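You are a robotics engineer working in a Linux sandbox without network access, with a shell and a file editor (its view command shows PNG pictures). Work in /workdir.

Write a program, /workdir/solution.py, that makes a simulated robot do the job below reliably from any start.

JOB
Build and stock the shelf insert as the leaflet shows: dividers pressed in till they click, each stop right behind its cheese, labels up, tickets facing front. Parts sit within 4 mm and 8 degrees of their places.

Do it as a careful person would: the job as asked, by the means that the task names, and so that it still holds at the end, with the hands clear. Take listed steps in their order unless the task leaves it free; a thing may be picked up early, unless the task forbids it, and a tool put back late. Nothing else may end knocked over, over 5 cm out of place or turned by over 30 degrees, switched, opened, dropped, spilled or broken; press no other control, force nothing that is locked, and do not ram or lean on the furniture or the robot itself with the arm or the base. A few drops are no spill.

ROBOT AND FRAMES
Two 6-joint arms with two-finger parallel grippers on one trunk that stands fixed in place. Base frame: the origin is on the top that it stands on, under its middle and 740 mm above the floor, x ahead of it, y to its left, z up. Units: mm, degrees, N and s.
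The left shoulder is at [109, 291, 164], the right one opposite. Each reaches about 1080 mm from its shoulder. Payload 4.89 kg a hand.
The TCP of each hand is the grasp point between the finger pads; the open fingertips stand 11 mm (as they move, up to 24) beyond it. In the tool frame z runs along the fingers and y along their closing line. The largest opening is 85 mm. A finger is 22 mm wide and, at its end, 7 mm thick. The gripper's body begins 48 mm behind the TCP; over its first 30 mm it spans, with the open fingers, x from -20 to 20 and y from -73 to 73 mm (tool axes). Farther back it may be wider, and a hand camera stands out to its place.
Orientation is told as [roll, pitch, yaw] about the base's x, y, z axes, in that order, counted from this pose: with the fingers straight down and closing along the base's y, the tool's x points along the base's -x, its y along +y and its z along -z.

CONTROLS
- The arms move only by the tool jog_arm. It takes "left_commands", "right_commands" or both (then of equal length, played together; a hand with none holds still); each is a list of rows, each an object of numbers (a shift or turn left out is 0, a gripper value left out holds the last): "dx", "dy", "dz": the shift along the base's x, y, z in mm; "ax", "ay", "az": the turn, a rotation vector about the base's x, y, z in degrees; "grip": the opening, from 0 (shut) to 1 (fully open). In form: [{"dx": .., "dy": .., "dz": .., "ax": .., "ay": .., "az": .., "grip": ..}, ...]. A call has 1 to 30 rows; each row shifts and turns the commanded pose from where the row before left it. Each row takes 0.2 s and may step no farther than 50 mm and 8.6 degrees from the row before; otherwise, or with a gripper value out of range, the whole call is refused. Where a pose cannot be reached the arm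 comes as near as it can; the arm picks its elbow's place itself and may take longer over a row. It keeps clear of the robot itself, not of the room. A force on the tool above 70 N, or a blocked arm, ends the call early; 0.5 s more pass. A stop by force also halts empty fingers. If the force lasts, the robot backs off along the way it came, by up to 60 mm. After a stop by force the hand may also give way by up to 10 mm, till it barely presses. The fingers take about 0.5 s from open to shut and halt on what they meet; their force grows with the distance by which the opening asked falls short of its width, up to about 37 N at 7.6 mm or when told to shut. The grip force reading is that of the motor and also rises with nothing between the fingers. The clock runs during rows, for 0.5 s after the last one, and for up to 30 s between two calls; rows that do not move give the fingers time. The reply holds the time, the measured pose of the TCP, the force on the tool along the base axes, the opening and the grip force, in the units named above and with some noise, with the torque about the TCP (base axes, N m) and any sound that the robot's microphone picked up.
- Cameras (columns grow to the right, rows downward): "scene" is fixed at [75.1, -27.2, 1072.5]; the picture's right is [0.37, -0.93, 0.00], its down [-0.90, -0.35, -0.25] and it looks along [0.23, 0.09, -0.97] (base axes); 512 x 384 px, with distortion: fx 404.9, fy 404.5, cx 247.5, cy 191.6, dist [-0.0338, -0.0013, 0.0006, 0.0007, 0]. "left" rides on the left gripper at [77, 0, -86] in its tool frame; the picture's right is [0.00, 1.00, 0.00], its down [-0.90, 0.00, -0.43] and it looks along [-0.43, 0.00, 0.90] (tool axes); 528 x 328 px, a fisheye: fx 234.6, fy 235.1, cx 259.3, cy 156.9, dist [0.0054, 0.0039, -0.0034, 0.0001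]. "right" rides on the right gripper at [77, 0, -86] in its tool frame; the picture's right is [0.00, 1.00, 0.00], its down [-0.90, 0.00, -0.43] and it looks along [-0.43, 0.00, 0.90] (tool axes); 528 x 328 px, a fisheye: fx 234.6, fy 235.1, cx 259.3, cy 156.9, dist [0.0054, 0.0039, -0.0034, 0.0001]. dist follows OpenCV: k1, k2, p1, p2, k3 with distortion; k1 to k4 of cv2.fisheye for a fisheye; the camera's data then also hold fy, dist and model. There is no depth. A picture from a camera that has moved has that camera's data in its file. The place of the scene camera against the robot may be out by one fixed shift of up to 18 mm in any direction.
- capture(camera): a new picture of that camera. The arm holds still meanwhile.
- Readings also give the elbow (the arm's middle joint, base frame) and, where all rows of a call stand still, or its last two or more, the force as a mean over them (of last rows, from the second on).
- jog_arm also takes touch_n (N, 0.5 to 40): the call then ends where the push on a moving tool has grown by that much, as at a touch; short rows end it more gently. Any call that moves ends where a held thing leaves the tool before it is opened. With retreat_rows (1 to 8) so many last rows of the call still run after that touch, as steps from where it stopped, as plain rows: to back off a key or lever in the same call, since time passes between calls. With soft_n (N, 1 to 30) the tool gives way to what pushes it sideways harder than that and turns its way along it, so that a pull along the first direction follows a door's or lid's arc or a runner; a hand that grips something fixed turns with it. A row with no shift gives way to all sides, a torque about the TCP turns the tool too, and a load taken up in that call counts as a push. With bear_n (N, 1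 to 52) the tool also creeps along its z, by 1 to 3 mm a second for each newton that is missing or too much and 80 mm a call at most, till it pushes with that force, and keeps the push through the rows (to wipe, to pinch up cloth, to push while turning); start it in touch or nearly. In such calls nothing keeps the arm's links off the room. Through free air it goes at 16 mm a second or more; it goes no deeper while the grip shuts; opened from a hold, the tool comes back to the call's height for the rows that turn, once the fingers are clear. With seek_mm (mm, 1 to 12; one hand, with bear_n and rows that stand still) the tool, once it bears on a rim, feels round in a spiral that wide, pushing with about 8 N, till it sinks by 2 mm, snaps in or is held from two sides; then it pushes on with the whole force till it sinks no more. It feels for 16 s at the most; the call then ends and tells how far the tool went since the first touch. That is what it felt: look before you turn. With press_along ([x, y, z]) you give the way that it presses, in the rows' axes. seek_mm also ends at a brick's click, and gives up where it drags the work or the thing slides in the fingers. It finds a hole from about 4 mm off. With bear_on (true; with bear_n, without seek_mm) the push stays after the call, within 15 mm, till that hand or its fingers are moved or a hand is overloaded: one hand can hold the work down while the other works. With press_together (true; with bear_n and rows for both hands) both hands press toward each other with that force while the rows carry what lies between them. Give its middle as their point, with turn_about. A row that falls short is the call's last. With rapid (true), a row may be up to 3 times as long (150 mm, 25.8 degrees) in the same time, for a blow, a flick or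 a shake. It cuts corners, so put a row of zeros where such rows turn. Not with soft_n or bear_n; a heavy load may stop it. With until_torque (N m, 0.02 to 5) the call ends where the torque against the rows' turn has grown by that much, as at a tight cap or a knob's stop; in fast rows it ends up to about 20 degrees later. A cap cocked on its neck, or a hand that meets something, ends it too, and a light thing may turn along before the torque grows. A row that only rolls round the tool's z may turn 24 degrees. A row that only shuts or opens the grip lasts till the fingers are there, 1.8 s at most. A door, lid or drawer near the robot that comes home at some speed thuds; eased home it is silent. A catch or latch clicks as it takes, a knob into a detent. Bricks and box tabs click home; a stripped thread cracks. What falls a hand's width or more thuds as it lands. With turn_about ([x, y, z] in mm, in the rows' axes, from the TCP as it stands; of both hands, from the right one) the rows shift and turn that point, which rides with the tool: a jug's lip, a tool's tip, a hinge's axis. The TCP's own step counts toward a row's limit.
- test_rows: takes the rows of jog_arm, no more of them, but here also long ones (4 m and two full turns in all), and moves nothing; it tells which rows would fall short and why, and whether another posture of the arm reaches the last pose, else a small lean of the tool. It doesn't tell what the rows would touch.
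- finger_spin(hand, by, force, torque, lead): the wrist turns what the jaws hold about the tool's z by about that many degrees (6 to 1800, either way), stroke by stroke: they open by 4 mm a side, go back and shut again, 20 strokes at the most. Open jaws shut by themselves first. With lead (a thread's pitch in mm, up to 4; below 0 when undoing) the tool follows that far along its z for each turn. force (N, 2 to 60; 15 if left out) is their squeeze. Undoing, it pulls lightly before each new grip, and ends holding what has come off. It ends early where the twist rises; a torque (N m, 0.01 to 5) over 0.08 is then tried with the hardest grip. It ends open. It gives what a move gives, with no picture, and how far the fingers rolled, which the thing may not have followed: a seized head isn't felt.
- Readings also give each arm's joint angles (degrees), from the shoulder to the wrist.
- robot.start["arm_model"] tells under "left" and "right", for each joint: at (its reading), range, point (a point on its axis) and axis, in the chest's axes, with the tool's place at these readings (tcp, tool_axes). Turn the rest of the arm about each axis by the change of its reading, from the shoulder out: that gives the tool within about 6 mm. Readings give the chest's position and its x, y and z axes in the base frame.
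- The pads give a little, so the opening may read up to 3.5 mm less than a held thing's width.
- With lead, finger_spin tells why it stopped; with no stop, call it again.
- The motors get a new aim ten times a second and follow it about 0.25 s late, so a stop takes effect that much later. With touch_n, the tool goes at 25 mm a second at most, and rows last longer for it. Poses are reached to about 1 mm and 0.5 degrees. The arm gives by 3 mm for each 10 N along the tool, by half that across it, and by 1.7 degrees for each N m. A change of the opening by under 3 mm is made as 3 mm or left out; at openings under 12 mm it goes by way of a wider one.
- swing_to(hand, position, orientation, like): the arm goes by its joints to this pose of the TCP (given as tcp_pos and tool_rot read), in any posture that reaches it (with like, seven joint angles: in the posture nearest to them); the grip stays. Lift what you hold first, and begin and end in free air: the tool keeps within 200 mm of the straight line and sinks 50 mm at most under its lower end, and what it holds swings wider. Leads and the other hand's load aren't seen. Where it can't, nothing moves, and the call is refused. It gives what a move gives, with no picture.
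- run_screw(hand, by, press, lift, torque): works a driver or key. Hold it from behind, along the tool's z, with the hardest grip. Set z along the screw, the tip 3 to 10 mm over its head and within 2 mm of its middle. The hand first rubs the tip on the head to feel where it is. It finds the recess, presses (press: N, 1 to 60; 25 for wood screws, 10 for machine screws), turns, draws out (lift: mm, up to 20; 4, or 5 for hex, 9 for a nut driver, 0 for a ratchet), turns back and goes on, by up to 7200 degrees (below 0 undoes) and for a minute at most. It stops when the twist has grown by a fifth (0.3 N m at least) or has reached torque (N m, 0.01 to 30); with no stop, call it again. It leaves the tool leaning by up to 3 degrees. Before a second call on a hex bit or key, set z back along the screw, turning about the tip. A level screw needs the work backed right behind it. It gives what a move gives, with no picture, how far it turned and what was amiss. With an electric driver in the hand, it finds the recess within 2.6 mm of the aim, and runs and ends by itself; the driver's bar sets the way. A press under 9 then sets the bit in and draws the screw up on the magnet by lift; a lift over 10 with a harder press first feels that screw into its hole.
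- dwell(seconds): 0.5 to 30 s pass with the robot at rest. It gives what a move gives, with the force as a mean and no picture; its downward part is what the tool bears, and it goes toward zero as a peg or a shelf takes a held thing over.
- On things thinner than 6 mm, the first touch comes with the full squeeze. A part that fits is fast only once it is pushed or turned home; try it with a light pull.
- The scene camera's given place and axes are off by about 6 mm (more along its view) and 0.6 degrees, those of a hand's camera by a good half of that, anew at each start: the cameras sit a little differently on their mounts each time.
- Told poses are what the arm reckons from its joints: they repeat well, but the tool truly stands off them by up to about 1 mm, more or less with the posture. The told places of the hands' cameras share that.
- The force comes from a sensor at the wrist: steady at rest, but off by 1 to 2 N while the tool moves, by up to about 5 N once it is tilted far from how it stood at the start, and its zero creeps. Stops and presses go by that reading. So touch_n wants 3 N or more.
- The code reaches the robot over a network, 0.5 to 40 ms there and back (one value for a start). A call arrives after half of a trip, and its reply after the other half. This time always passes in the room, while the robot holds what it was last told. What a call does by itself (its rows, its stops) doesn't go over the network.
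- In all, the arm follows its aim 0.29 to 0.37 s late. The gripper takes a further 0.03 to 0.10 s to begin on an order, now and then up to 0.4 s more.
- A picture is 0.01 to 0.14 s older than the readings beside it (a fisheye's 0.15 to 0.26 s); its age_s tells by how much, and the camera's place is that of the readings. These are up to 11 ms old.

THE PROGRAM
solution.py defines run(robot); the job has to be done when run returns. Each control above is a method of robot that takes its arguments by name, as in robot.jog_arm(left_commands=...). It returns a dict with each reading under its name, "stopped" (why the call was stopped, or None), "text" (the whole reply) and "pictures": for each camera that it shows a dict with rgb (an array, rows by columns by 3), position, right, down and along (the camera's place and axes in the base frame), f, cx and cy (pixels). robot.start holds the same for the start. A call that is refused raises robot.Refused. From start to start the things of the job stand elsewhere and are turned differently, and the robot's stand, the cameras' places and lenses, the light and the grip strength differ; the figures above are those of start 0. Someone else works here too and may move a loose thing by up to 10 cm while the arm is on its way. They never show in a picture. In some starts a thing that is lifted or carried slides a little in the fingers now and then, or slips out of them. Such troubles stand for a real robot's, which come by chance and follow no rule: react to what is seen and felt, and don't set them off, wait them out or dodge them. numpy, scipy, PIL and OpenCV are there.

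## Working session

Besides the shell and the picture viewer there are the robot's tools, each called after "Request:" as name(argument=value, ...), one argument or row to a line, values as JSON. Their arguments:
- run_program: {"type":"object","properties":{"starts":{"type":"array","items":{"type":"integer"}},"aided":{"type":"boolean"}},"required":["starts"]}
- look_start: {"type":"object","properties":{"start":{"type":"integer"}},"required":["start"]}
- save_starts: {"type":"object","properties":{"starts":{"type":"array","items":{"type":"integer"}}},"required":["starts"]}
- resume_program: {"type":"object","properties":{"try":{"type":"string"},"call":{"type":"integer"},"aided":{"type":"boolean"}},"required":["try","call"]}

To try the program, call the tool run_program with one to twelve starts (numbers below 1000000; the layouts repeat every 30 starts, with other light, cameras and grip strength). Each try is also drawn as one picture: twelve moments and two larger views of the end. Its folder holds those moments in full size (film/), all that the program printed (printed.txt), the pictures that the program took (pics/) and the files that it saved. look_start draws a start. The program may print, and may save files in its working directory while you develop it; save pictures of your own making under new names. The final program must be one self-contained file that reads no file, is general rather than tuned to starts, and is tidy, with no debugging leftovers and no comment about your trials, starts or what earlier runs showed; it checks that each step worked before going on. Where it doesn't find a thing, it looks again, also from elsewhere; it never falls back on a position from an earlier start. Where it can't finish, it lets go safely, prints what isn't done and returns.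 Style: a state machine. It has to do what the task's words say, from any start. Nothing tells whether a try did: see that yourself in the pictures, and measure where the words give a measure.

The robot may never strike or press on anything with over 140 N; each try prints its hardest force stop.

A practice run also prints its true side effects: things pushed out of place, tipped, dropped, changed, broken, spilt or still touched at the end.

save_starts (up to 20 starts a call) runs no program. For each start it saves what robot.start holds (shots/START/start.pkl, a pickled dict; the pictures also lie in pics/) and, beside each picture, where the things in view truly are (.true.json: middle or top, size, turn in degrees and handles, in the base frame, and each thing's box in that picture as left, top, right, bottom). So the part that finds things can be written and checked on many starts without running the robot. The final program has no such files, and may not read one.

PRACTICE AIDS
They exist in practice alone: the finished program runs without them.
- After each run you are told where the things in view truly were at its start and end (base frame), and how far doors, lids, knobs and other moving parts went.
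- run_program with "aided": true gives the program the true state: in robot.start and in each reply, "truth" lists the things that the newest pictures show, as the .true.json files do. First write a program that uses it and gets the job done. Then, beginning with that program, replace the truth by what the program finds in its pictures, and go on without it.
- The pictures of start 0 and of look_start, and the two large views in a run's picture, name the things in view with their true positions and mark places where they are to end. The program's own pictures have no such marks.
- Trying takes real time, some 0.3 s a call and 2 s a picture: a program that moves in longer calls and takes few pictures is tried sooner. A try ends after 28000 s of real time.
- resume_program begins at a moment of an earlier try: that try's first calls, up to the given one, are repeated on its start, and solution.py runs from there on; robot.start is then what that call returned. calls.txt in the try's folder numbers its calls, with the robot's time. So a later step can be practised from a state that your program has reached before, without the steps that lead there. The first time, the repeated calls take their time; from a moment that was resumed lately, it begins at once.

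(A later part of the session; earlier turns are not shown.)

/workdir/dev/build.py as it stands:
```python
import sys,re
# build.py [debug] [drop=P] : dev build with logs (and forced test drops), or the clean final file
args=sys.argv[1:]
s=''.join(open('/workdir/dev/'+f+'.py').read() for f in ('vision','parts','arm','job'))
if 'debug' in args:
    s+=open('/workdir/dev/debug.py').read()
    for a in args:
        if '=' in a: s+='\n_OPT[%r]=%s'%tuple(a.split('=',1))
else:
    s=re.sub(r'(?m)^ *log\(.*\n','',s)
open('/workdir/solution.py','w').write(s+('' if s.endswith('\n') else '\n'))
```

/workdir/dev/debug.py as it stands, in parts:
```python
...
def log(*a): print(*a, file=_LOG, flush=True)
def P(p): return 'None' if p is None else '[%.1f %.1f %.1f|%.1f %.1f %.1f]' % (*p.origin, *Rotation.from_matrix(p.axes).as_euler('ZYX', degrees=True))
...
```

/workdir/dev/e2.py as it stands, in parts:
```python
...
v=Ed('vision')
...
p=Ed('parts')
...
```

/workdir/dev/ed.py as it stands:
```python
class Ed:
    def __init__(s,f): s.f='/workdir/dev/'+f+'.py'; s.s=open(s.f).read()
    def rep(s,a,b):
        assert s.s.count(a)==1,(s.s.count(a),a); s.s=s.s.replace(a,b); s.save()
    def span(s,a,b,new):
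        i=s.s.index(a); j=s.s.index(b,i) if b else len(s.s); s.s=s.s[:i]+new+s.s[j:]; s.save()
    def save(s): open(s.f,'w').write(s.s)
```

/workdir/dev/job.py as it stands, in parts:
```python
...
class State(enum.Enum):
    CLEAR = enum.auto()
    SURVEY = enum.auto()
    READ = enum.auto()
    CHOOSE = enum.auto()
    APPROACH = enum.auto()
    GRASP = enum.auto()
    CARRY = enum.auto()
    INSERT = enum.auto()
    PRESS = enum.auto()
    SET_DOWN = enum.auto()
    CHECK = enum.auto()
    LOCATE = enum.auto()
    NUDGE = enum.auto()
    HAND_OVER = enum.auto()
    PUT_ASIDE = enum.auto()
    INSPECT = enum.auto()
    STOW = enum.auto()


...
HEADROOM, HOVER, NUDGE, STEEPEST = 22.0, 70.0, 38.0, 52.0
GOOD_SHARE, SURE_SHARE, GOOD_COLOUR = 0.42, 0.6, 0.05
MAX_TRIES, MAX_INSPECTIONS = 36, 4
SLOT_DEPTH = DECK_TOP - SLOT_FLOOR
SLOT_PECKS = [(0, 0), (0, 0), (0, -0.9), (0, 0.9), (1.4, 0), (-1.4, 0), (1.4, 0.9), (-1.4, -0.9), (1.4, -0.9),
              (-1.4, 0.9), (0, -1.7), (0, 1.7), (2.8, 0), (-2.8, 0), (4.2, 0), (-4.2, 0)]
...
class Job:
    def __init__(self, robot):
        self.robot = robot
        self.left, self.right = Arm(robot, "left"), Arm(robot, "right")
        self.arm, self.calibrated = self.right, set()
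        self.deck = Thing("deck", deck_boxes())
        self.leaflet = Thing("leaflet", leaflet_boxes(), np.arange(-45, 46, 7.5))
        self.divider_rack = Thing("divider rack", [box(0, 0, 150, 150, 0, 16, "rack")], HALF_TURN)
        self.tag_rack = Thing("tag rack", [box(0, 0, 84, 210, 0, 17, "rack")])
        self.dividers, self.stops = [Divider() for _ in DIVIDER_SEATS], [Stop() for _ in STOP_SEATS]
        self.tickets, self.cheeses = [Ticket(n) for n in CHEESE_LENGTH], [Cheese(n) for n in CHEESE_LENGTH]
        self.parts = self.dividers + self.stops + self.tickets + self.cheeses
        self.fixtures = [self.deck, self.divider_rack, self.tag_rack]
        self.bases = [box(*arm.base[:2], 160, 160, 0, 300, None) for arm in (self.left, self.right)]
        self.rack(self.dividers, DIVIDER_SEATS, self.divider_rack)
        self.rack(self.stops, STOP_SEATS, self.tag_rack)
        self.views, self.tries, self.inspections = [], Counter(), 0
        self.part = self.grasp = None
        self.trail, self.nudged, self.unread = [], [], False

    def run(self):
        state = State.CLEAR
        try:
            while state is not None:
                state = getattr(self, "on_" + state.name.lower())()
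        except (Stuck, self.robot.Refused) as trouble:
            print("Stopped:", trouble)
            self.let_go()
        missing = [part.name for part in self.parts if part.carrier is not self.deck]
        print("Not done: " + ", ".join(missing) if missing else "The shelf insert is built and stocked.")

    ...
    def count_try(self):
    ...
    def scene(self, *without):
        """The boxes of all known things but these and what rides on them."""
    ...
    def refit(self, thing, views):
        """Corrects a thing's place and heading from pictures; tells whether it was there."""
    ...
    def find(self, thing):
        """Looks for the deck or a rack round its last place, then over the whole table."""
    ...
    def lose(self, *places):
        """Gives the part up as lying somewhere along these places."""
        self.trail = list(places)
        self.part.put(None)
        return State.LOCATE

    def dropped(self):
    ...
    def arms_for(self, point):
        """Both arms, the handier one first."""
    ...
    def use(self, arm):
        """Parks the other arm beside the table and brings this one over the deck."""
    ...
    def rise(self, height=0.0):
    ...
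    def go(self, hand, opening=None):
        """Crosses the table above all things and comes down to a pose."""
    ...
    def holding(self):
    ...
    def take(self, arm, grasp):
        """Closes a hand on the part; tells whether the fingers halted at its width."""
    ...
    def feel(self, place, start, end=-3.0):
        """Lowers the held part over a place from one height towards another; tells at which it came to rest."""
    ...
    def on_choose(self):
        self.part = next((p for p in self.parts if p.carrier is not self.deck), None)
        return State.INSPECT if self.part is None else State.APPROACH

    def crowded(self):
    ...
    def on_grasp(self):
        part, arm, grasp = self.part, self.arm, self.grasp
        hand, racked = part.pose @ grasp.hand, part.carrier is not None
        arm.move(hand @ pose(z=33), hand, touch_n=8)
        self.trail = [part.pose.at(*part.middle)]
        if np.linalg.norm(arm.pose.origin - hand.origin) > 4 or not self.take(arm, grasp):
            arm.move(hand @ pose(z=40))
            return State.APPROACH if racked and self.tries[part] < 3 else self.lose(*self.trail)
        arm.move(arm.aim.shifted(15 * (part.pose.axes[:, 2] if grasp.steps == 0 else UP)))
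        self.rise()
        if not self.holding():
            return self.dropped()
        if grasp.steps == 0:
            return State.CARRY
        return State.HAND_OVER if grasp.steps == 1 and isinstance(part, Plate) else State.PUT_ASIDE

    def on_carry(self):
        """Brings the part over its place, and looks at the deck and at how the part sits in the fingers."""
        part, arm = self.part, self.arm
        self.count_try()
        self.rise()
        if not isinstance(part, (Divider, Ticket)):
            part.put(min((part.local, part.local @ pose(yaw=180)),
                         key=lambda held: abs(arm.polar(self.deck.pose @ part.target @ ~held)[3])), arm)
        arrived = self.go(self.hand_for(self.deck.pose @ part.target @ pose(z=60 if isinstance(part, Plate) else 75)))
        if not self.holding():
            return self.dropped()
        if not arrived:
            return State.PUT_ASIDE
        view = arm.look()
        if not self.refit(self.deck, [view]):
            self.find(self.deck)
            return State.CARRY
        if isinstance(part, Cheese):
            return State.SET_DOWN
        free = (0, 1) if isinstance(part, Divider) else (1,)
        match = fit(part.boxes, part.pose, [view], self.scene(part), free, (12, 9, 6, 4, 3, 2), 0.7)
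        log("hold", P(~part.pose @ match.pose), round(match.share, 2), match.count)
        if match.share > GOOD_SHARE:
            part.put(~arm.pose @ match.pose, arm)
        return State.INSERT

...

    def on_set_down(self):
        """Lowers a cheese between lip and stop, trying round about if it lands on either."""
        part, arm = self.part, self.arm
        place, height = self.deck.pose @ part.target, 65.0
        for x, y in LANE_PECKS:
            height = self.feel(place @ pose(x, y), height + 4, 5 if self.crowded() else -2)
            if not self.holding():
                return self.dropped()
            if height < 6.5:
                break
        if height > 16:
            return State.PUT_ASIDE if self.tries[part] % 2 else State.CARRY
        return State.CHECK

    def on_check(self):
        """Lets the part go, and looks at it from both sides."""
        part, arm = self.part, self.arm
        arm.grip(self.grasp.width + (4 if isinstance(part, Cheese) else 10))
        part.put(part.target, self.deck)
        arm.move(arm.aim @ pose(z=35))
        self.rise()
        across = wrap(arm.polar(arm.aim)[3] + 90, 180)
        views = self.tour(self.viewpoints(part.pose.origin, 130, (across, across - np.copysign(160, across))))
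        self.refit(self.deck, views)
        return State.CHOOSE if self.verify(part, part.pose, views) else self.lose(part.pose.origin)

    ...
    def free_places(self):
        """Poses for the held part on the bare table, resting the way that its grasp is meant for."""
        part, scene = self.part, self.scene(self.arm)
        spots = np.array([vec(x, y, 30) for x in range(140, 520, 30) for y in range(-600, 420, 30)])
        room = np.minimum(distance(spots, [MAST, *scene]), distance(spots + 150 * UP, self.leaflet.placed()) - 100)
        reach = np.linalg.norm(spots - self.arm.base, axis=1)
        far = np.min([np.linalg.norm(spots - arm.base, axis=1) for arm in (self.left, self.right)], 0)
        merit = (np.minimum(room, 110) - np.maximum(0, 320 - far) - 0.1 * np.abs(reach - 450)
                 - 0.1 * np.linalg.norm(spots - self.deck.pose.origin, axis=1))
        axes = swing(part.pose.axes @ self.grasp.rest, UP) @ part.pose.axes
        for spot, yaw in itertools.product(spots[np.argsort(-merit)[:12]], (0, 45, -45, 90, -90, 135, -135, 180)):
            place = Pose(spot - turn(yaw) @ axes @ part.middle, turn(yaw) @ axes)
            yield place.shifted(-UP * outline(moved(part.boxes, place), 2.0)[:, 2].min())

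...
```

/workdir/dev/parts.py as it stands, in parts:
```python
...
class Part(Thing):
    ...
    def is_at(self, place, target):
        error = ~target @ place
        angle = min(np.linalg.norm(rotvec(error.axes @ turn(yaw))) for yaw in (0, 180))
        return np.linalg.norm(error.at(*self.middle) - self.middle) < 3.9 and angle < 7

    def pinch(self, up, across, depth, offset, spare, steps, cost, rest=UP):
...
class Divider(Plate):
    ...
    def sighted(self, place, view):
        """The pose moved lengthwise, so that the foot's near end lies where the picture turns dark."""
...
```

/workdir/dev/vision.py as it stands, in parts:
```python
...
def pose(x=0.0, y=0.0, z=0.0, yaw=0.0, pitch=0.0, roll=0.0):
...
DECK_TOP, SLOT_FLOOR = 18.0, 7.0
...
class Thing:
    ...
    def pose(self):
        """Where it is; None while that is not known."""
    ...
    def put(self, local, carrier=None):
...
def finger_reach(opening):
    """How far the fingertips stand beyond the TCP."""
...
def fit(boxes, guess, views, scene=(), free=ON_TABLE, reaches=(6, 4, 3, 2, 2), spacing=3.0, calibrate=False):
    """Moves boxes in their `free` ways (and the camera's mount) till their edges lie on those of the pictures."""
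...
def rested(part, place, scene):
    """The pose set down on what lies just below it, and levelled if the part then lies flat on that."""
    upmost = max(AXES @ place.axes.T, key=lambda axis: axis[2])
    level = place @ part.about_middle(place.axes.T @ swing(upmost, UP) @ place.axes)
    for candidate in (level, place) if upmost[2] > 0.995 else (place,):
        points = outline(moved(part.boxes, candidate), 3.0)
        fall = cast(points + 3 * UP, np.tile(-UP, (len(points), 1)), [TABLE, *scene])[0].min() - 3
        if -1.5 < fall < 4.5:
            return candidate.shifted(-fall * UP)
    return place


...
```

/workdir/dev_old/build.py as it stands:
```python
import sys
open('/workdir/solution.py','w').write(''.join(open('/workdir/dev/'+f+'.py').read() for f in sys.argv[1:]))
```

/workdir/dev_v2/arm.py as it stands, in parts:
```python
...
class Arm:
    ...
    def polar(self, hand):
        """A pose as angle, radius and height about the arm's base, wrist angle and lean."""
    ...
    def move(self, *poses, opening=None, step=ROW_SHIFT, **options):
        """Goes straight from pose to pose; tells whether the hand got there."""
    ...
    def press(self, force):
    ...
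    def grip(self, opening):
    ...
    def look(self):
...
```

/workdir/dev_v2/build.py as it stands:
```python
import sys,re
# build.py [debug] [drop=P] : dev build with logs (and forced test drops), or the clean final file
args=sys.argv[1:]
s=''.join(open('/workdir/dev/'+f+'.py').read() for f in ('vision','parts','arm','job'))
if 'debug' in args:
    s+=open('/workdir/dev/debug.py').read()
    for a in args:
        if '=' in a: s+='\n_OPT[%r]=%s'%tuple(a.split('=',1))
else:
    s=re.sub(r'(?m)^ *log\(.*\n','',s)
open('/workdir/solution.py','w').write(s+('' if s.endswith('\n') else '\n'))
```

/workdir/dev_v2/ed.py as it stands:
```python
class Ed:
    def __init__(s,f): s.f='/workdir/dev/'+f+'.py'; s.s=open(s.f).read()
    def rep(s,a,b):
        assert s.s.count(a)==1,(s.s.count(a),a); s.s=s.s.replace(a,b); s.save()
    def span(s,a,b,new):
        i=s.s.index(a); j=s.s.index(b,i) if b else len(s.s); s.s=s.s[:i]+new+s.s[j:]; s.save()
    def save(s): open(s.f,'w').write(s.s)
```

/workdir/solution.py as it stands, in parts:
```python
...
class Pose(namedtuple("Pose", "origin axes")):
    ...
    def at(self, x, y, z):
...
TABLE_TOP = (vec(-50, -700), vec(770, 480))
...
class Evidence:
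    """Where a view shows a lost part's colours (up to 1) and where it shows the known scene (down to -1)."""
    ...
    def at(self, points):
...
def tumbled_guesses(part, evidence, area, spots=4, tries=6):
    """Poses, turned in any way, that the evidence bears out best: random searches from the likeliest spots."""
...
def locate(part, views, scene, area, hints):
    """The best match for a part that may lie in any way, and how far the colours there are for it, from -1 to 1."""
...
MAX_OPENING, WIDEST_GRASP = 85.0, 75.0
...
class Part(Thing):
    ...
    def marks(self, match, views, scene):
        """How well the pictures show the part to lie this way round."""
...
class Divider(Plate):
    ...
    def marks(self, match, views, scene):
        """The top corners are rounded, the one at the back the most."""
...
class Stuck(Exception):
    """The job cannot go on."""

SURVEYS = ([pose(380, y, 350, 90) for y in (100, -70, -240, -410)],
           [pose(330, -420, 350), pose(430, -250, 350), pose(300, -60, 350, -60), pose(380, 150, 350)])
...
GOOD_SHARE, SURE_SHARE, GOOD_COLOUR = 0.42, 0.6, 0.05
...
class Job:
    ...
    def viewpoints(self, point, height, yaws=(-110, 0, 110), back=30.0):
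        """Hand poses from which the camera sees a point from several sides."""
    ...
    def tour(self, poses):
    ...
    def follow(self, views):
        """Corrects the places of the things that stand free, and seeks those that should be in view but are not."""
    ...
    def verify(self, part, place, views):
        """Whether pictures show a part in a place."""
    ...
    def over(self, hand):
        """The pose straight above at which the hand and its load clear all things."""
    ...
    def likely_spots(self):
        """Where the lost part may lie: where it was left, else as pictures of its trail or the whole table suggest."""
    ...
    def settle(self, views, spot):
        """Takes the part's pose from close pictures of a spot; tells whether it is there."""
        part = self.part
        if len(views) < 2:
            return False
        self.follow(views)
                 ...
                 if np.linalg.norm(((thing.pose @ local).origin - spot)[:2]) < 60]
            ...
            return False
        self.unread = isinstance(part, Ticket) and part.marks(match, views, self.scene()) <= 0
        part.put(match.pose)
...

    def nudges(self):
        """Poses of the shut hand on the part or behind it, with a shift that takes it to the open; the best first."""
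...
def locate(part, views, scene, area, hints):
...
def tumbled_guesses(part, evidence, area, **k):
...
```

```bash
cd /workdir/dev && cp -r /workdir/dev /workdir/dev_v3 2>/dev/null; cat > /tmp/e.py <<'EOF'
import sys; sys.path.insert(0,'/workdir/dev')
from ed import Ed
j=Ed('job'); p=Ed('parts'); v=Ed('vision')
j.rep("""    PRESS = enum.auto()
""","""    PRESS = enum.auto()
    TAMP = enum.auto()
""")
j.rep("""        self.part = next((p for p in self.parts if p.carrier is not self.deck), None)
        return State.INSPECT if self.part is None else State.APPROACH
""","""        self.part = next((part for part in self.parts if not self.done(part)), None)
        if self.part is None:
            return State.INSPECT
        return State.TAMP if self.part.carrier is self.deck else State.APPROACH

    def done(self, part):
        return part.carrier is self.deck and (part in self.fast or not isinstance(part, Divider))
""")
j.rep("""        missing = [part.name for part in self.parts if part.carrier is not self.deck]
""","""        missing = [part.name for part in self.parts if not self.done(part)]
""")
j.rep("""        self.trail, self.nudged, self.unread = [], [], False
""","""        self.trail, self.nudged, self.fast, self.unread = [], [], set(), False
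""")
j.span("""        free = (0, 1) if isinstance(part, Divider)""","""    def on_set_down""",'''        match = fit(part.boxes, part.pose, [view], self.scene(part), (1,), (12, 9, 6, 4, 3, 2), 0.7)
        held = match.pose if match.share > GOOD_SHARE else part.pose
        if isinstance(part, Divider):
            held = part.sighted(held, view)
        log("hold", P(~part.pose @ held), round(match.share, 2), match.count)
        part.put(~arm.pose @ held, arm)
        return State.INSERT

    def stand_on_deck(self):
        """Sets the held plate on the deck beside its slot, to level it and learn how far it reaches down."""
        part, long = self.part, isinstance(self.part, Divider)
        place = self.deck.pose @ pose(7, 5 * long, SLOT_DEPTH) @ part.target
        foot = self.feel(place, 26, -10)
        if long:
            self.arm.press(15)
            foot = self.feel(place, foot + 3, -12)
        part.put(part.local @ pose(z=-foot), self.arm)

    def on_insert(self):
        """Lowers a plate into its slot, trying round about if it lands on the rim."""
        part, arm = self.part, self.arm
        slot, arm.clicks = self.deck.pose @ part.target, 0
        for attempt, (x, y) in enumerate(SLOT_PECKS):
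            if attempt == 1:
                self.stand_on_deck()
            height = self.feel(slot @ pose(x, y), SLOT_DEPTH + (4 if attempt else 22))
            if not self.holding():
                return self.dropped()
            if height < ENTERED or arm.clicks:
                return State.PRESS if isinstance(part, Divider) else State.CHECK
        return State.CARRY

    def press_home(self, forces):
        """Presses harder and harder till the divider clicks."""
        for force in forces:
            if not self.arm.clicks:
                self.arm.press(force)
        log("pressed", self.arm.clicks, P(~(self.deck.pose @ self.part.target) @ self.part.pose))
        if self.arm.clicks:
            self.fast.add(self.part)

    def on_press(self):
        self.press_home((15, 26))
        return State.CHECK

    def on_tamp(self):
        """Presses on the top edge of a divider that stands in its slot but has not clicked."""
        part = self.part
        self.count_try()
        self.rise()
        self.use(self.arms_for(part.pose.origin)[0])
        top = part.pose @ pose(z=part.size[2] + finger_reach(0))
        hand = min((top @ pose(yaw=yaw) for yaw in (90, -90)), key=lambda h: abs(self.arm.polar(h)[3]))
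        self.go(hand @ pose(z=HOVER), 0)
        if not self.refit(self.deck, [self.arm.look()]) or np.linalg.norm((part.pose.origin - top.origin)[:2]) > 4:
            self.find(self.deck)
            return State.TAMP
        self.arm.clicks = 0
        self.arm.move(hand @ pose(z=20), hand @ pose(z=-4), touch_n=5)
        self.press_home((15, 30, 48))
        if self.arm.pose.origin[2] < top.origin[2] + 1:
            self.fast.add(part)
        return State.CHECK

''')
j.rep("""SLOT_DEPTH = DECK_TOP - SLOT_FLOOR
""","""SLOT_DEPTH, ENTERED = DECK_TOP - SLOT_FLOOR, 4.5
""")
j.rep("""        arm.grip(self.grasp.width + (4 if isinstance(part, Cheese) else 10))
        part.put(part.target, self.deck)
""","""        arm.grip(arm.opening + (5 if isinstance(part, Cheese) else 11))
        part.put(part.target, self.deck)
""")
j.rep("""        arm.grip(arm.opening + (5 if isinstance(part, Cheese) else 11))
""","""        arm.grip(part.size[1] + (4 if isinstance(part, Cheese) else 10))
""")
j.rep("""        self.trail = list(places)
        self.part.put(None)
""","""        self.trail = list(places)
        self.part.put(None)
""")
j.rep("""        if np.linalg.norm(arm.pose.origin - hand.origin) > 4 or not self.take(arm, grasp):
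            arm.move(hand @ pose(z=40))
            return State.APPROACH if racked and self.tries[part] < 3 else self.lose(*self.trail)
""","""        if np.linalg.norm(arm.pose.origin - hand.origin) > 4 or not self.take(arm, grasp):
            arm.move(hand @ pose(z=40))
            return State.APPROACH if racked and self.tries[part] < 3 else self.lose(*self.trail)
        self.fast.discard(part)
""")
# 6
j.rep("for x in range(140, 520, 30) for y in range(-600, 420, 30)])","for x in range(220, 580, 30) for y in range(-600, 400, 30)])")
# 3
p.rep("angle < 7\n","angle < 9.5\n")
# rested
v.rep("""    for candidate in (level, place) if upmost[2] > 0.995 else (place,):
""","""    on_edge = np.abs(upmost @ place.axes) @ part.size > 3 * part.size.min()
    for candidate in (level, place) if upmost[2] > (0.9997 if on_edge else 0.995) else (place,):
""")
EOF
python3 /tmp/e.py; grep -n "def likely_spots" -A58 job.py | head -5
```

```text
503:    def likely_spots(self):
504-        """Where the lost part may lie: where it was left, else as pictures of its trail or the whole table suggest."""
505-        if len(self.trail) == 1:
506-            yield self.trail[0]
507-        trail, views = np.linspace(self.trail[-1], self.trail[0], 4), []
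```

```bash
cd /workdir/dev && cat > /tmp/e.py <<'EOF'
import sys; sys.path.insert(0,'/workdir/dev')
from ed import Ed
j=Ed('job'); p=Ed('parts'); v=Ed('vision')
j.rep("""        if not self.refit(self.deck, [self.arm.look()]) or np.linalg.norm((part.pose.origin - top.origin)[:2]) > 4:
            self.find(self.deck)
            return State.TAMP
""","""        if not self.refit(self.deck, [self.arm.look()]):
            self.find(self.deck)
        if np.linalg.norm((part.pose.origin - top.origin)[:2]) > 4:
            return State.TAMP
""")
j.span("    def likely_spots(self):","    def nudges(self):",'''    def likely_spots(self):
        """Lists of spots where the lost part may lie: where it was left, along its trail, anywhere on the table."""
        if len(self.trail) == 1:
            yield self.trail
        trail, views = np.linspace(self.trail[-1], self.trail[0], 4), []
        area = (trail.min(0)[:2] - 150, trail.max(0)[:2] + 150)
        for poses in ([self.viewpoints(p, 240, [yaw])[0] for p, yaw in zip(trail, (-90, 0, 90, 0))], *SURVEYS):
            self.rise(240)
            views += self.tour(poses)
            self.follow(views)
            evidence = [Evidence(view, self.part, self.scene() + self.bases) for view in views]
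            guessed = tumbled_guesses(self.part, evidence, area)[:12] if views else []
            yield [guess.at(*self.part.middle) for guess in guessed] + self.trail
            area = TABLE_TOP

    def on_locate(self):
        """Looks closely at one likely spot after the other, and asks for less as the search goes on."""
        part, tried, finds = self.part, [], []
        self.count_try()
        self.rise(130)
        self.arm.grip(MAX_OPENING)
        for enough, spots in zip((SURE_SHARE, 0.5, GOOD_SHARE, GOOD_SHARE), self.likely_spots()):
            for spot in spots:
                if all(np.linalg.norm((spot - other)[:2]) > 45 for other in tried):
                    log("guess", part.name, spot)
                    tried.append(spot)
                    finds += self.examine(spot)
                    if any(find.share > SURE_SHARE for find in finds):
                        break
            if any(find.share > enough for find in finds):
                best = max(finds, key=lambda find: find.share)
                part.put(best.local, best.carrier)
                self.unread = best.unread
                return State.CHOOSE
        raise Stuck(f"the {part.name} was not found")

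    def examine(self, spot):
        """Takes close pictures of a spot from four sides; lists how the part lies, if they show it there."""
        part = self.part
        self.use(self.arms_for(spot)[0])
        height = max(np.clip(spot[2], 0, 100) + 80, self.over(pose()).origin[2])
        views = self.tour(self.viewpoints(spot, height, (-120, -40, 40, 120)))
        if len(views) < 2:
            return []
        self.follow(views)
        seats = [(local, thing) for local, thing in filter(None, ((part.target, self.deck), part.home))
                 if np.linalg.norm(((thing.pose @ local).origin - spot)[:2]) < 60]
        for local, thing in seats:
            if self.verify(part, thing.pose @ local, views):
                return [Find(local, thing, 1.0, False)]
        hints = [thing.pose @ local @ pose(z=z) for local, thing in seats for z in (6, 12)]
        match, colour = locate(part, views, self.scene() + self.bases, (spot[:2] - 60, spot[:2] + 60), hints)
        log("located", part.name, P(match.pose), round(match.share, 2), match.count, "colour", round(colour, 2), "marks", round(part.marks(match, views, self.scene()), 3))
        if match.count < 0.4 * len(views) * (part.size[0] + part.size[2]):
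            return []
        unread = isinstance(part, Ticket) and part.marks(match, views, self.scene()) <= 0
        return [Find(match.pose, None, match.share, unread)] * (colour > max(GOOD_COLOUR, 3 * (SURE_SHARE - match.share)))

''')
j.rep('''SURVEYS = (''','''Find = namedtuple("Find", "local carrier share unread")

SURVEYS = (''')
j.rep("* (colour > max(GOOD_COLOUR, 3 * (SURE_SHARE - match.share)))","* borne_out")
j.rep("""        unread = isinstance(part, Ticket) and part.marks""","""        borne_out = bool(colour > max(GOOD_COLOUR, 3 * (SURE_SHARE - match.share)))
        unread = isinstance(part, Ticket) and part.marks""")
EOF
python3 /tmp/e.py; cd /workdir; python3 dev/build.py debug; python3 -c "import ast;ast.parse(open('solution.py').read())"; python3 -m pyflakes solution.py 2>&1 | head
```

```text
python3.13: No module named pyflakes
```

Request:
run_program(
  starts=[15,16,17,20,21,23,24,25],
)

```text
start 15: the program ran to its end; ended at 813 s after 477 calls; force stops 0; side effects: none; picture: runs/017_start15/film.png
truly, at the start (base frame, mm): lane stop middle [485.0, 336.0, 40.0], turned -98.0 degrees; colby ticket middle [424.0, 275.0, 27.0], turned -98.0 degrees; colby block middle [400.0, -474.0, 30.0], turned 171.0 degrees; lane stop middle [475.0, 268.0, 40.0], turned -98.0 degrees; havarti ticket middle [415.0, 208.0, 27.0], turned -98.0 degrees; havarti block middle [160.0, -276.0, 30.0], turned -133.0 degrees; lane stop middle [466.0, 201.0, 40.0], turned -98.0 degrees; pesto jack ticket middle [433.0, 343.0, 27.0], turned -98.0 degrees; pesto jack block middle [362.0, -392.0, 30.0], turned -137.0 degrees; lane divider middle [228.0, 246.0, 29.0], turned -91.0 degrees; lane divider middle [227.0, 208.0, 29.0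], turned -91.0 degrees; lane divider middle [227.0, 170.0, 29.0], turned -91.0 degrees; lane divider middle [226.0, 132.0, 29.0], turned -91.0 degrees; shelf insert leaflet middle [645.0, -53.0, 133.0], turned -88.0 degrees; shelf deck middle [344.0, -40.0, 13.0], turned -90.0 degrees; tag rack middle [450.0, 272.0, 9.0], turned -98.0 degrees
truly, at the end (base frame, mm): lane stop middle [371.0, 26.0, 41.0], turned -90.0 degrees; colby ticket middle [269.0, 26.0, 28.0], turned -90.0 degrees; colby block middle [329.0, 26.0, 48.0], turned -180.0 degrees; lane stop middle [396.0, -38.0, 41.0], turned -90.0 degrees; havarti ticket middle [268.0, -38.0, 28.0], turned -90.0 degrees; havarti block middle [344.0, -38.0, 48.0], turned -180.0 degrees; lane stop middle [347.0, -102.0, 41.0], turned -90.0 degrees; pesto jack ticket middle [269.0, -103.0, 28.0], turned -90.0 degrees; pesto jack block middle [318.0, -102.0, 48.0], turned 180.0 degrees; lane divider middle [353.0, 58.0, 30.0], turned -90.0 degrees; lane divider middle [353.0, -6.0, 30.0], turned -90.0 degrees; lane divider middle [354.0, -70.0, 30.0], turned -90.0 degrees; lane divider middle [354.0, -134.0, 30.0], turned -90.0 degrees; shelf deck middle [343.0, -38.0, 13.0], turned -90.0 degrees; shelf insert leaflet middle [645.0, -53.0, 133.0], turned -88.0 degrees; divider rack middle [227.0, 191.0, 8.0], turned -91.0 degrees
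The shelf insert is built and stocked.

start 16: the program ran to its end; ended at 839 s after 526 calls; force stops 0; side effects: none; picture: runs/017_start16/film.png
truly, at the start (base frame, mm): lane stop middle [515.0, 213.0, 40.0], turned -100.0 degrees; colby ticket middle [452.0, 155.0, 27.0], turned -100.0 degrees; colby block middle [492.0, -208.0, 30.0], turned -9.0 degrees; lane stop middle [503.0, 146.0, 40.0], turned -100.0 degrees; havarti ticket middle [440.0, 88.0, 27.0], turned -100.0 degrees; havarti block middle [410.0, -321.0, 30.0], turned 80.0 degrees; lane stop middle [491.0, 79.0, 40.0], turned -100.0 degrees; pesto jack ticket middle [464.0, 222.0, 27.0], turned -100.0 degrees; pesto jack block middle [266.0, -345.0, 30.0], turned 69.0 degrees; lane divider middle [264.0, 149.0, 29.0], turned -55.0 degrees; lane divider middle [286.0, 118.0, 29.0], turned -55.0 degrees; lane divider middle [308.0, 87.0, 29.0], turned -55.0 degrees; lane divider middle [330.0, 56.0, 29.0], turned -55.0 degrees; shelf insert leaflet middle [663.0, -246.0, 133.0], turned -90.0 degrees; shelf deck middle [344.0, -140.0, 13.0], turned -90.0 degrees; tag rack middle [477.0, 151.0, 9.0], turned -100.0 degrees
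truly, at the end (base frame, mm): lane stop middle [371.0, -76.0, 41.0], turned -90.0 degrees; colby ticket middle [269.0, -77.0, 28.0], turned -90.0 degrees; colby block middle [329.0, -77.0, 48.0], turned 0.0 degrees; lane stop middle [397.0, -139.0, 41.0], turned -90.0 degrees; havarti ticket middle [269.0, -140.0, 28.0], turned -90.0 degrees; havarti block middle [344.0, -143.0, 48.0], turned 0.0 degrees; lane stop middle [349.0, -203.0, 41.0], turned -90.0 degrees; pesto jack ticket middle [270.0, -204.0, 28.0], turned -90.0 degrees; pesto jack block middle [317.0, -207.0, 48.0], turned 178.0 degrees; lane divider middle [354.0, -44.0, 30.0], turned -90.0 degrees; lane divider middle [354.0, -108.0, 30.0], turned -90.0 degrees; lane divider middle [354.0, -172.0, 30.0], turned -90.0 degrees; lane divider middle [354.0, -236.0, 30.0], turned -90.0 degrees; shelf deck middle [343.0, -140.0, 13.0], turned -90.0 degrees; divider rack middle [296.0, 103.0, 8.0], turned -55.0 degrees; shelf insert leaflet middle [663.0, -246.0, 133.0], turned -90.0 degrees
The shelf insert is built and stocked.

start 17: the program ran to its end; ended at 662 s after 406 calls; force stops 0; side effects: none; picture: runs/017_start17/film.png
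truly, at the start (base frame, mm): lane stop middle [544.0, 271.0, 40.0], turned -106.0 degrees; colby ticket middle [476.0, 221.0, 27.0], turned -106.0 degrees; colby block middle [143.0, -164.0, 30.0], turned -177.0 degrees; lane stop middle [525.0, 206.0, 40.0], turned -106.0 degrees; havarti ticket middle [457.0, 155.0, 27.0], turned -106.0 degrees; havarti block middle [402.0, -274.0, 30.0], turned 150.0 degrees; lane stop middle [506.0, 141.0, 40.0], turned -106.0 degrees; pesto jack ticket middle [494.0, 286.0, 27.0], turned -106.0 degrees; pesto jack block middle [356.0, -372.0, 30.0], turned 21.0 degrees; lane divider middle [296.0, 229.0, 29.0], turned -110.0 degrees; lane divider middle [282.0, 193.0, 29.0], turned -110.0 degrees; lane divider middle [269.0, 158.0, 29.0], turned -110.0 degrees; lane divider middle [256.0, 122.0, 29.0], turned -110.0 degrees; shelf insert leaflet middle [585.0, -143.0, 133.0], turned -90.0 degrees; shelf deck middle [344.0, -90.0, 13.0], turned -90.0 degrees; tag rack middle [500.0, 213.0, 9.0], turned -106.0 degrees
truly, at the end (base frame, mm): lane stop middle [374.0, -26.0, 41.0], turned -90.0 degrees; colby ticket middle [271.0, -26.0, 28.0], turned -90.0 degrees; colby block middle [333.0, -25.0, 48.0], turned -179.0 degrees; lane stop middle [399.0, -90.0, 41.0], turned -90.0 degrees; havarti ticket middle [272.0, -89.0, 28.0], turned -90.0 degrees; havarti block middle [346.0, -89.0, 48.0], turned -179.0 degrees; lane stop middle [349.0, -153.0, 41.0], turned -90.0 degrees; pesto jack ticket middle [271.0, -153.0, 28.0], turned -90.0 degrees; pesto jack block middle [321.0, -154.0, 48.0], turned -1.0 degrees; lane divider middle [356.0, 7.0, 30.0], turned -90.0 degrees; lane divider middle [356.0, -57.0, 30.0],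 turned -90.0 degrees; lane divider middle [356.0, -121.0, 30.0], turned -90.0 degrees; lane divider middle [356.0, -185.0, 30.0], turned -90.0 degrees; shelf deck middle [345.0, -89.0, 13.0], turned -90.0 degrees; shelf insert leaflet middle [585.0, -143.0, 133.0], turned -90.0 degrees; divider rack middle [276.0, 176.0, 8.0], turned -110.0 degrees
The shelf insert is built and stocked.

start 20: the program ran to its end; ended at 657 s after 398 calls; force stops 0; side effects: none; picture: runs/017_start20/film.png
truly, at the start (base frame, mm): lane stop middle [466.0, 224.0, 40.0], turned -79.0 degrees; colby ticket middle [427.0, 147.0, 27.0], turned -79.0 degrees; colby block middle [426.0, -435.0, 30.0], turned -87.0 degrees; lane stop middle [478.0, 157.0, 40.0], turned -79.0 degrees; havarti ticket middle [440.0, 80.0, 27.0], turned -79.0 degrees; havarti block middle [379.0, -293.0, 30.0], turned -2.0 degrees; lane stop middle [491.0, 90.0, 40.0], turned -79.0 degrees; pesto jack ticket middle [415.0, 214.0, 27.0], turned -79.0 degrees; pesto jack block middle [496.0, -187.0, 30.0], turned 128.0 degrees; lane divider middle [290.0, 221.0, 29.0], turned -104.0 degrees; lane divider middle [282.0, 184.0, 29.0], turned -104.0 degrees; lane divider middle [273.0, 147.0, 29.0], turned -104.0 degrees; lane divider middle [264.0, 110.0, 29.0], turned -104.0 degrees; shelf insert leaflet middle [667.0, -196.0, 133.0], turned -87.0 degrees; tag rack middle [453.0, 152.0, 9.0], turned -79.0 degrees; shelf deck middle [344.0, -90.0, 13.0], turned -90.0 degrees
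truly, at the end (base frame, mm): lane stop middle [374.0, -26.0, 41.0], turned -90.0 degrees; colby ticket middle [271.0, -26.0, 28.0], turned -90.0 degrees; colby block middle [332.0, -27.0, 48.0], turned 0.0 degrees; lane stop middle [399.0, -90.0, 41.0], turned -90.0 degrees; havarti ticket middle [271.0, -89.0, 28.0], turned -90.0 degrees; havarti block middle [344.0, -91.0, 48.0], turned 0.0 degrees; lane stop middle [349.0, -153.0, 41.0], turned -90.0 degrees; pesto jack ticket middle [270.0, -153.0, 28.0], turned -90.0 degrees; pesto jack block middle [320.0, -154.0, 48.0], turned 179.0 degrees; lane divider middle [356.0, 6.0, 30.0], turned -90.0 degrees; lane divider middle [356.0, -58.0, 30.0], turned -90.0 degrees; lane divider middle [356.0, -122.0, 30.0], turned -90.0 degrees; lane divider middle [355.0, -186.0, 30.0], turned -90.0 degrees; shelf deck middle [345.0, -90.0, 13.0], turned -90.0 degrees; tag rack middle [449.0, 151.0, 9.0], turned -79.0 degrees; divider rack middle [277.0, 166.0, 8.0], turned -104.0 degrees
The shelf insert is built and stocked.

start 21: the program ran to its end; ended at 68 s after 31 calls; force stops 0; side effects: none; picture: runs/017_start21/film.png
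truly, at the start (base frame, mm): lane stop middle [443.0, 206.0, 40.0], turned -83.0 degrees; colby ticket middle [400.0, 132.0, 27.0], turned -83.0 degrees; colby block middle [454.0, -365.0, 30.0], turned 1.0 degrees; lane stop middle [451.0, 138.0, 40.0], turned -83.0 degrees; havarti ticket middle [408.0, 64.0, 27.0], turned -83.0 degrees; havarti block middle [377.0, -441.0, 30.0], turned -3.0 degrees; lane stop middle [460.0, 71.0, 40.0], turned -83.0 degrees; pesto jack ticket middle [391.0, 199.0, 27.0], turned -83.0 degrees; pesto jack block middle [479.0, -245.0, 30.0], turned -24.0 degrees; lane divider middle [225.0, 168.0, 29.0], turned -64.0 degrees; lane divider middle [241.0, 134.0, 29.0], turned -64.0 degrees; lane divider middle [258.0, 100.0, 29.0], turned -64.0 degrees; lane divider middle [275.0, 66.0, 29.0], turned -64.0 degrees; shelf insert leaflet middle [674.0, -246.0, 133.0], turned -91.0 degrees; shelf deck middle [344.0, -140.0, 13.0], turned -90.0 degrees; tag rack middle [426.0, 135.0, 9.0], turned -83.0 degrees
truly, at the end (base frame, mm): lane stop middle [443.0, 206.0, 40.0], turned -83.0 degrees; colby ticket middle [400.0, 132.0, 27.0], turned -83.0 degrees; colby block middle [454.0, -365.0, 30.0], turned 1.0 degrees; lane stop middle [451.0, 138.0, 40.0], turned -83.0 degrees; havarti ticket middle [408.0, 64.0, 27.0], turned -83.0 degrees; havarti block middle [377.0, -441.0, 30.0], turned -3.0 degrees; lane stop middle [460.0, 71.0, 40.0], turned -83.0 degrees; pesto jack ticket middle [391.0, 199.0, 27.0], turned -83.0 degrees; pesto jack block middle [479.0, -245.0, 30.0], turned -24.0 degrees; lane divider middle [225.0, 168.0, 29.0], turned -64.0 degrees; lane divider middle [241.0, 134.0, 29.0], turned -64.0 degrees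; lane divider middle [258.0, 100.0, 29.0], turned -64.0 degrees; lane divider middle [275.0, 66.0, 29.0], turned -64.0 degrees; tag rack middle [426.0, 135.0, 9.0], turned -83.0 degrees; divider rack middle [250.0, 117.0, 8.0], turned -64.0 degrees; shelf deck middle [344.0, -140.0, 13.0], turned -90.0 degrees
Stopped: not found: deck, divider rack
Not done: divider, divider, divider, divider, stop, stop, stop, pesto ticket, havarti ticket, colby ticket, pesto, havarti, colby

start 23: the program ran to its end; ended at 758 s after 458 calls; force stops 0; side effects: none; picture: runs/017_start23/film.png
truly, at the start (base frame, mm): lane stop middle [525.0, 143.0, 40.0], turned -93.0 degrees; colby ticket middle [469.0, 78.0, 27.0], turned -93.0 degrees; colby block middle [227.0, -406.0, 30.0], turned 10.0 degrees; lane stop middle [521.0, 75.0, 40.0], turned -93.0 degrees; havarti ticket middle [466.0, 10.0, 27.0], turned -93.0 degrees; havarti block middle [500.0, -188.0, 30.0], turned -56.0 degrees; lane stop middle [517.0, 7.0, 40.0], turned -93.0 degrees; pesto jack ticket middle [473.0, 145.0, 27.0], turned -93.0 degrees; pesto jack block middle [446.0, -298.0, 30.0], turned -130.0 degrees; lane divider middle [314.0, 193.0, 29.0], turned -99.0 degrees; lane divider middle [309.0, 155.0, 29.0], turned -99.0 degrees; lane divider middle [303.0, 117.0, 29.0], turned -99.0 degrees; lane divider middle [298.0, 80.0, 29.0], turned -99.0 degrees; shelf insert leaflet middle [675.0, -189.0, 133.0], turned -91.0 degrees; shelf deck middle [344.0, -140.0, 13.0], turned -90.0 degrees; tag rack middle [495.0, 76.0, 9.0], turned -93.0 degrees
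truly, at the end (base frame, mm): lane stop middle [371.0, -76.0, 41.0], turned -90.0 degrees; colby ticket middle [268.0, -77.0, 28.0], turned -90.0 degrees; colby block middle [329.0, -76.0, 48.0], turned -180.0 degrees; lane stop middle [397.0, -139.0, 41.0], turned -90.0 degrees; havarti ticket middle [269.0, -140.0, 28.0], turned -90.0 degrees; havarti block middle [343.0, -141.0, 48.0], turned 0.0 degrees; lane stop middle [347.0, -203.0, 41.0], turned -90.0 degrees; pesto jack ticket middle [270.0, -204.0, 28.0], turned -90.0 degrees; pesto jack block middle [319.0, -206.0, 48.0], turned 179.0 degrees; lane divider middle [353.0, -44.0, 30.0], turned -90.0 degrees; lane divider middle [354.0, -108.0, 30.0], turned -90.0 degrees; lane divider middle [354.0, -172.0, 30.0], turned -90.0 degrees; lane divider middle [354.0, -236.0, 30.0], turned -90.0 degrees; shelf deck middle [343.0, -140.0, 13.0], turned -90.0 degrees; tag rack middle [492.0, 76.0, 9.0], turned -93.0 degrees; shelf insert leaflet middle [675.0, -189.0, 133.0], turned -91.0 degrees
The shelf insert is built and stocked.

start 24: the program ran to its end; ended at 692 s after 424 calls; force stops 0; side effects: none; picture: runs/017_start24/film.png
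truly, at the start (base frame, mm): lane stop middle [543.0, 184.0, 40.0], turned -120.0 degrees; colby ticket middle [464.0, 151.0, 27.0], turned -120.0 degrees; colby block middle [400.0, -481.0, 30.0], turned -25.0 degrees; lane stop middle [509.0, 125.0, 40.0], turned -120.0 degrees; havarti ticket middle [430.0, 92.0, 27.0], turned -120.0 degrees; havarti block middle [484.0, -329.0, 30.0], turned 125.0 degrees; lane stop middle [475.0, 66.0, 40.0], turned -120.0 degrees; pesto jack ticket middle [498.0, 210.0, 27.0], turned -120.0 degrees; pesto jack block middle [172.0, -268.0, 30.0], turned 128.0 degrees; lane divider middle [246.0, 180.0, 29.0], turned -86.0 degrees; lane divider middle [249.0, 142.0, 29.0], turned -86.0 degrees; lane divider middle [252.0, 104.0, 29.0], turned -86.0 degrees; lane divider middle [254.0, 66.0, 29.0], turned -86.0 degrees; shelf insert leaflet middle [672.0, -240.0, 133.0], turned -91.0 degrees; shelf deck middle [344.0, -140.0, 13.0], turned -90.0 degrees; tag rack middle [486.0, 138.0, 9.0], turned -120.0 degrees
truly, at the end (base frame, mm): lane stop middle [371.0, -75.0, 41.0], turned -90.0 degrees; colby ticket middle [269.0, -76.0, 28.0], turned -90.0 degrees; colby block middle [330.0, -75.0, 48.0], turned 0.0 degrees; lane stop middle [397.0, -139.0, 41.0], turned -90.0 degrees; havarti ticket middle [270.0, -139.0, 28.0], turned -90.0 degrees; havarti block middle [343.0, -140.0, 48.0], turned 180.0 degrees; lane stop middle [347.0, -203.0, 41.0], turned -90.0 degrees; pesto jack ticket middle [270.0, -204.0, 28.0], turned -90.0 degrees; pesto jack block middle [317.0, -203.0, 48.0], turned -180.0 degrees; lane divider middle [354.0, -43.0, 30.0], turned -90.0 degrees; lane divider middle [354.0, -107.0, 30.0], turned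 -90.0 degrees; lane divider middle [354.0, -171.0, 30.0], turned -90.0 degrees; lane divider middle [354.0, -235.0, 30.0], turned -90.0 degrees; shelf deck middle [343.0, -139.0, 13.0], turned -90.0 degrees; shelf insert leaflet middle [672.0, -240.0, 133.0], turned -91.0 degrees; divider rack middle [250.0, 124.0, 8.0], turned -86.0 degrees
The shelf insert is built and stocked.

start 25: the program ran to its end; ended at 854 s after 519 calls; force stops 0; side effects: none; picture: runs/017_start25/film.png
truly, at the start (base frame, mm): lane stop middle [504.0, 329.0, 40.0], turned -86.0 degrees; colby ticket middle [456.0, 257.0, 27.0], turned -86.0 degrees; colby block middle [354.0, -213.0, 30.0], turned -94.0 degrees; lane stop middle [508.0, 261.0, 40.0], turned -86.0 degrees; havarti ticket middle [461.0, 190.0, 27.0], turned -86.0 degrees; havarti block middle [442.0, -288.0, 30.0], turned -93.0 degrees; lane stop middle [512.0, 193.0, 40.0], turned -86.0 degrees; pesto jack ticket middle [452.0, 325.0, 27.0], turned -86.0 degrees; pesto jack block middle [187.0, -222.0, 30.0], turned -61.0 degrees; lane divider middle [293.0, 254.0, 29.0], turned -106.0 degrees; lane divider middle [283.0, 218.0, 29.0], turned -106.0 degrees; lane divider middle [272.0, 181.0, 29.0], turned -106.0 degrees; lane divider middle [261.0, 145.0, 29.0], turned -106.0 degrees; shelf insert leaflet middle [642.0, -216.0, 133.0], turned -97.0 degrees; tag rack middle [482.0, 259.0, 9.0], turned -86.0 degrees; shelf deck middle [344.0, -40.0, 13.0], turned -90.0 degrees
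truly, at the end (base frame, mm): lane stop middle [372.0, 24.0, 41.0], turned -90.0 degrees; colby ticket middle [269.0, 23.0, 28.0], turned -90.0 degrees; colby block middle [330.0, 27.0, 48.0], turned 1.0 degrees; lane stop middle [397.0, -39.0, 41.0], turned -90.0 degrees; havarti ticket middle [269.0, -40.0, 28.0], turned -90.0 degrees; havarti block middle [344.0, -39.0, 48.0], turned -179.0 degrees; lane stop middle [347.0, -104.0, 41.0], turned -90.0 degrees; pesto jack ticket middle [270.0, -105.0, 28.0], turned -90.0 degrees; pesto jack block middle [318.0, -104.0, 48.0], turned 0.0 degrees; lane divider middle [354.0, 56.0, 30.0], turned -90.0 degrees; lane divider middle [354.0, -8.0, 30.0], turned -90.0 degrees; lane divider middle [354.0, -72.0, 30.0], turned -90.0 degrees; lane divider middle [355.0, -136.0, 30.0], turned -90.0 degrees; shelf deck middle [343.0, -40.0, 13.0], turned -90.0 degrees; divider rack middle [277.0, 201.0, 8.0], turned -106.0 degrees; shelf insert leaflet middle [642.0, -216.0, 133.0], turned -97.0 degrees
The shelf insert is built and stocked.
```

```bash
cd /workdir; cat runs/017_start21/log.txt | grep -v jog | head -40; for s in 15 16 17 20 23 24 25; do echo == $s; python3 dev/lg.py 017_start$s 'LOCATE|ASIDE|at [0-9-]*,' 500; done
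```

```text
## clear  cpu 0
## survey  cpu 0
   look 0 r
   look 1 r
   look 2 r
   look 3 r
spot deck [346.9 -137.9 0.0|-0.2 0.0 0.0] 0.37 3801
spot leaflet [671.8 -241.4 0.0|-0.6 0.0 0.0] 0.52 1226
spot deck [346.9 -137.9 0.0|-0.2 0.0 0.0] 0.37 3801
spot divider rack [253.7 114.3 0.0|25.7 0.0 0.0] 0.4 1951
spot tag rack [424.8 135.1 0.0|6.6 0.0 0.0] 0.63 1918
spot pesto [477.8 -242.7 0.0|160.1 0.0 0.0] 0.49 435
spot havarti [376.5 -437.8 0.0|-3.0 0.0 0.0] 0.77 168
spot colby [452.7 -359.5 0.0|2.3 0.0 0.0] 0.53 437
   look 4 r
   look 5 r
   look 6 r
   look 7 r
spot deck [347.1 -140.0 0.0|-0.3 0.0 0.0] 0.32 8700
spot deck [347.1 -140.0 0.0|-0.3 0.0 0.0] 0.32 8700
spot divider rack [254.1 111.7 0.0|26.6 0.0 0.0] 0.34 3589
## stow  cpu 30
== 15
9 colby ticket: plan L [420 275 52|-97] s0 w3.3 hold [0 0] at 11,-0,14,14,14,15,4 ver [0 -4 2|1 -1 -8] 0.96 96
12 havarti: plan L [160 -277 70|47] s0 w53.0 at 7,7,7,7,7,7,7,7 ver [1 0 1] 0.91 432
13 : 
   INSPECT ver [0 0 0] 0.85 360 ver [0 0 0] 0.83 306 ver [0 0 2] 0.94 323 ver [0 -1 1|0 0 -1] 0.91 344 ver [0 1 2|0 -1 1] 0.77 270 ver [-1 -5 3|1 2 -4] 0.77 309 
   LOCATE guess [396 -38 7] ver [-1 6 2|-1 1 5] 0.63 486
14 : 
   INSPECT ver [0 0 1] 0.83 368 ver [1 0 1|0 0 -1] 0.79 312 ver [0 0 2] 0.93 332 ver [0 -1 2|0 0 -1] 0.88 320 ver [1 -1 3|0 0 -1] 0.71 306 ver [-2 2 4|0 2 2] 0.79 360 
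   LOCATE guess [396 -38 7] ver [0 6 2|-1 0 5] 0.65 505
== 16
6 stop: plan L [514 212 73|-100] s0 w6.4 hold [0 0] at 11,-0,-0 ver [1 -1 0|1 0 -1] 0.79 182
9 colby ticket: plan L [448 154 52|-99] s0 w3.3 hold [0 0] at 11,0,11,-0 ver [1 -4 2|0 -2 -7] 0.96 94
12 havarti: plan R [410 -322 70|80] s0 w53.0 at 6,7,6,7,6 ver [1 -4 1] 0.91 433 
   LOCATE guess [343 -140 18] ver [1 -3 1|0 0 1] 0.83 1262
13 : 
   INSPECT ver [0 0 1] 0.8 406 ver [0 -1 3|0 1 -2] 0.6 351 ver [0 0 2] 0.77 288 ver [0 0 1] 0.87 341 ver [-1 1 0|0 1 -2] 0.71 395 ver [1 -1 1|1 -1 -2] 0.77 362 ver [2 2 -1|-1 -2 1] 0.72 281 ver [-2 0 0|-1 2 -3] 0.83 232 ver [1 -2 0|0 -1 -2] 0.81 253 ver [1 -2 -2|1 -1 -3] 0.74 256 ver [0 -1 2|-2 -1 1] 0.73 629 ver [0 2 0|0 0 3] 0.71 693 ver [1 -4 1|0 1] 0.85 963 
   LOCATE guess [343 -140 18] ver [1 -3 1|0 0 1] 0.85 1255
14 : 
   INSPECT ver [0 -1 1|0 0 -1] 0.78 409 ver [-1 -2 3|0 2 -3] 0.58 349 ver [0 0 1] 0.81 267 ver [0 1 1] 0.9 339 ver [-2 0 0|0 2 -3] 0.72 394 ver [4 -1 0|1 -4 -2] 0.71 367 ver [2 -8 0|0 -2 -7] 0.83 225 
   LOCATE guess [371 -76 7] ver [2 2 1|1 -1 2] 0.82 438
15 : 
   INSPECT ver [0 -1 2|0 0 -1] 0.81 407 ver [-1 -2 4|0 2 -2] 0.58 353 ver [0 1 1|0 0 1] 0.81 277 ver [1 0 1] 0.91 340 ver [-2 0 1|0 1 -3] 0.71 395 ver [-1 -1 2|1 0 -1] 0.84 325 ver [3 1 0|-1 -2 1] 0.71 288 ver [-1 1 1|0 0 -2] 0.85 232 ver [1 -1 1|0 -2 -2] 0.82 254 ver [0 -2 -2|0 0 -3] 0.72 259 ver [-2 -1 2|-2 1 2] 0.76 634 ver [1 2 0|-1 -1 2] 0.69 686 ver [1 -4 1] 0.85 960 
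   LOCATE guess [343 -140 18] ver [1 -3 1|0 1 1] 0.84 1252
16 : 
   INSPECT ver [-1 0 3] 0.8 301 ver [3 -1 4|0 -4] 0.56 275 
   LOCATE guess [354 -172 7] ver [0 0 3|0 0 1] 0.55 356
== 17
9 colby ticket: plan L [474 220 52|-106] s0 w3.3 hold [0 0] at 11,-0,9,11,11,10,-0 ver [1 -2 2|1 -2 -2] 0.79 82
== 20
9 colby ticket: plan L [426 145 52|-78] s0 w3.3 hold [0 0] at 11,0,-0 ver [1 -3 2|0 -2 -5] 0.86 88
== 23
1 divider: plan L [303 118 52|-8] s0 w4.7 REAL SLIP 
   LOCATE guess [297 100 46] ver [0 -1 1|0 0 -1] 0.92 572
4 divider: plan L [314 194 52|-9] s0 w4.7 hold [0 0] at 6,5,5,1 pressed 1 ver [0 0 1] 0.89 232
10 colby ticket: plan L [467 76 52|-92] s0 w3.3 hold [0 0] at 11,0,-0 ver [1 -2 1|0 -1 -2] 0.84 93
== 24
9 colby ticket: plan L [462 151 52|-120] s0 w3.3 hold [0 0] at 10,-0,0 ver [1 -2 2|1 -1 -1] 0.79 85
13 : 
   INSPECT ver [0 0 1] 0.95 342 ver [-1 2 2|0 1 2] 0.91 320 ver [0 1 0|0 -1 1] 0.86 276 ver [0 0 0|0 0 -1] 0.88 309 ver [-2 1 1|0 1 1] 0.73 394 ver [0 -4 0|1 0 -4] 0.83 267 ver [1 -9 1|0 -1 -7] 0.83 262 
   LOCATE guess [372 -76 7] ver [0 1 0|-1 0 1] 0.73 451
== 25
0 divider: plan L [261 145 52|-16] s0 w4.7 REAL SLIP 
   LOCATE guess [252 149 14] nofit colby ver [2 -2 -9|0 -2] 0.26 571 #1 loc [260 175 17|-16 0 93] 0.55 736 c0.8 m0.2 guess [354 -136 108] ver [0 0 3] 0.89 715
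2 divider: plan L [272 183 52|-16] s0 w4.7 hold [0 0] at 5,4,4,0 pressed 1 ver [0 -2 2|0 0 -2] 0.86 231
7 stop: plan L [503 328 73|-87] s0 w6.4 hold [0 0] at 11,0,-0 ver [2 -1 1|0 -1 -1] 0.88 171
9 havarti ticket: plan L [458 189 52|-86] s0 w3.3 REAL SLIP 
   LOCATE guess [456 190 32] ver [0 0 1|0 1 3] 0.88 373
11 colby ticket: plan L [453 256 52|-87] s0 w3.3 hold [0 0] at 11,0,10,11,10,11,-0 ver [0 -3 2|0 0 -4] 0.83 88
15 : 
   INSPECT ver [-1 0 1|0 0 1] 0.87 370 ver [2 0 3|0 -3 1] 0.86 333 
   LOCATE guess [354 -72 7] ver [0 -1 2] 0.81 432
```

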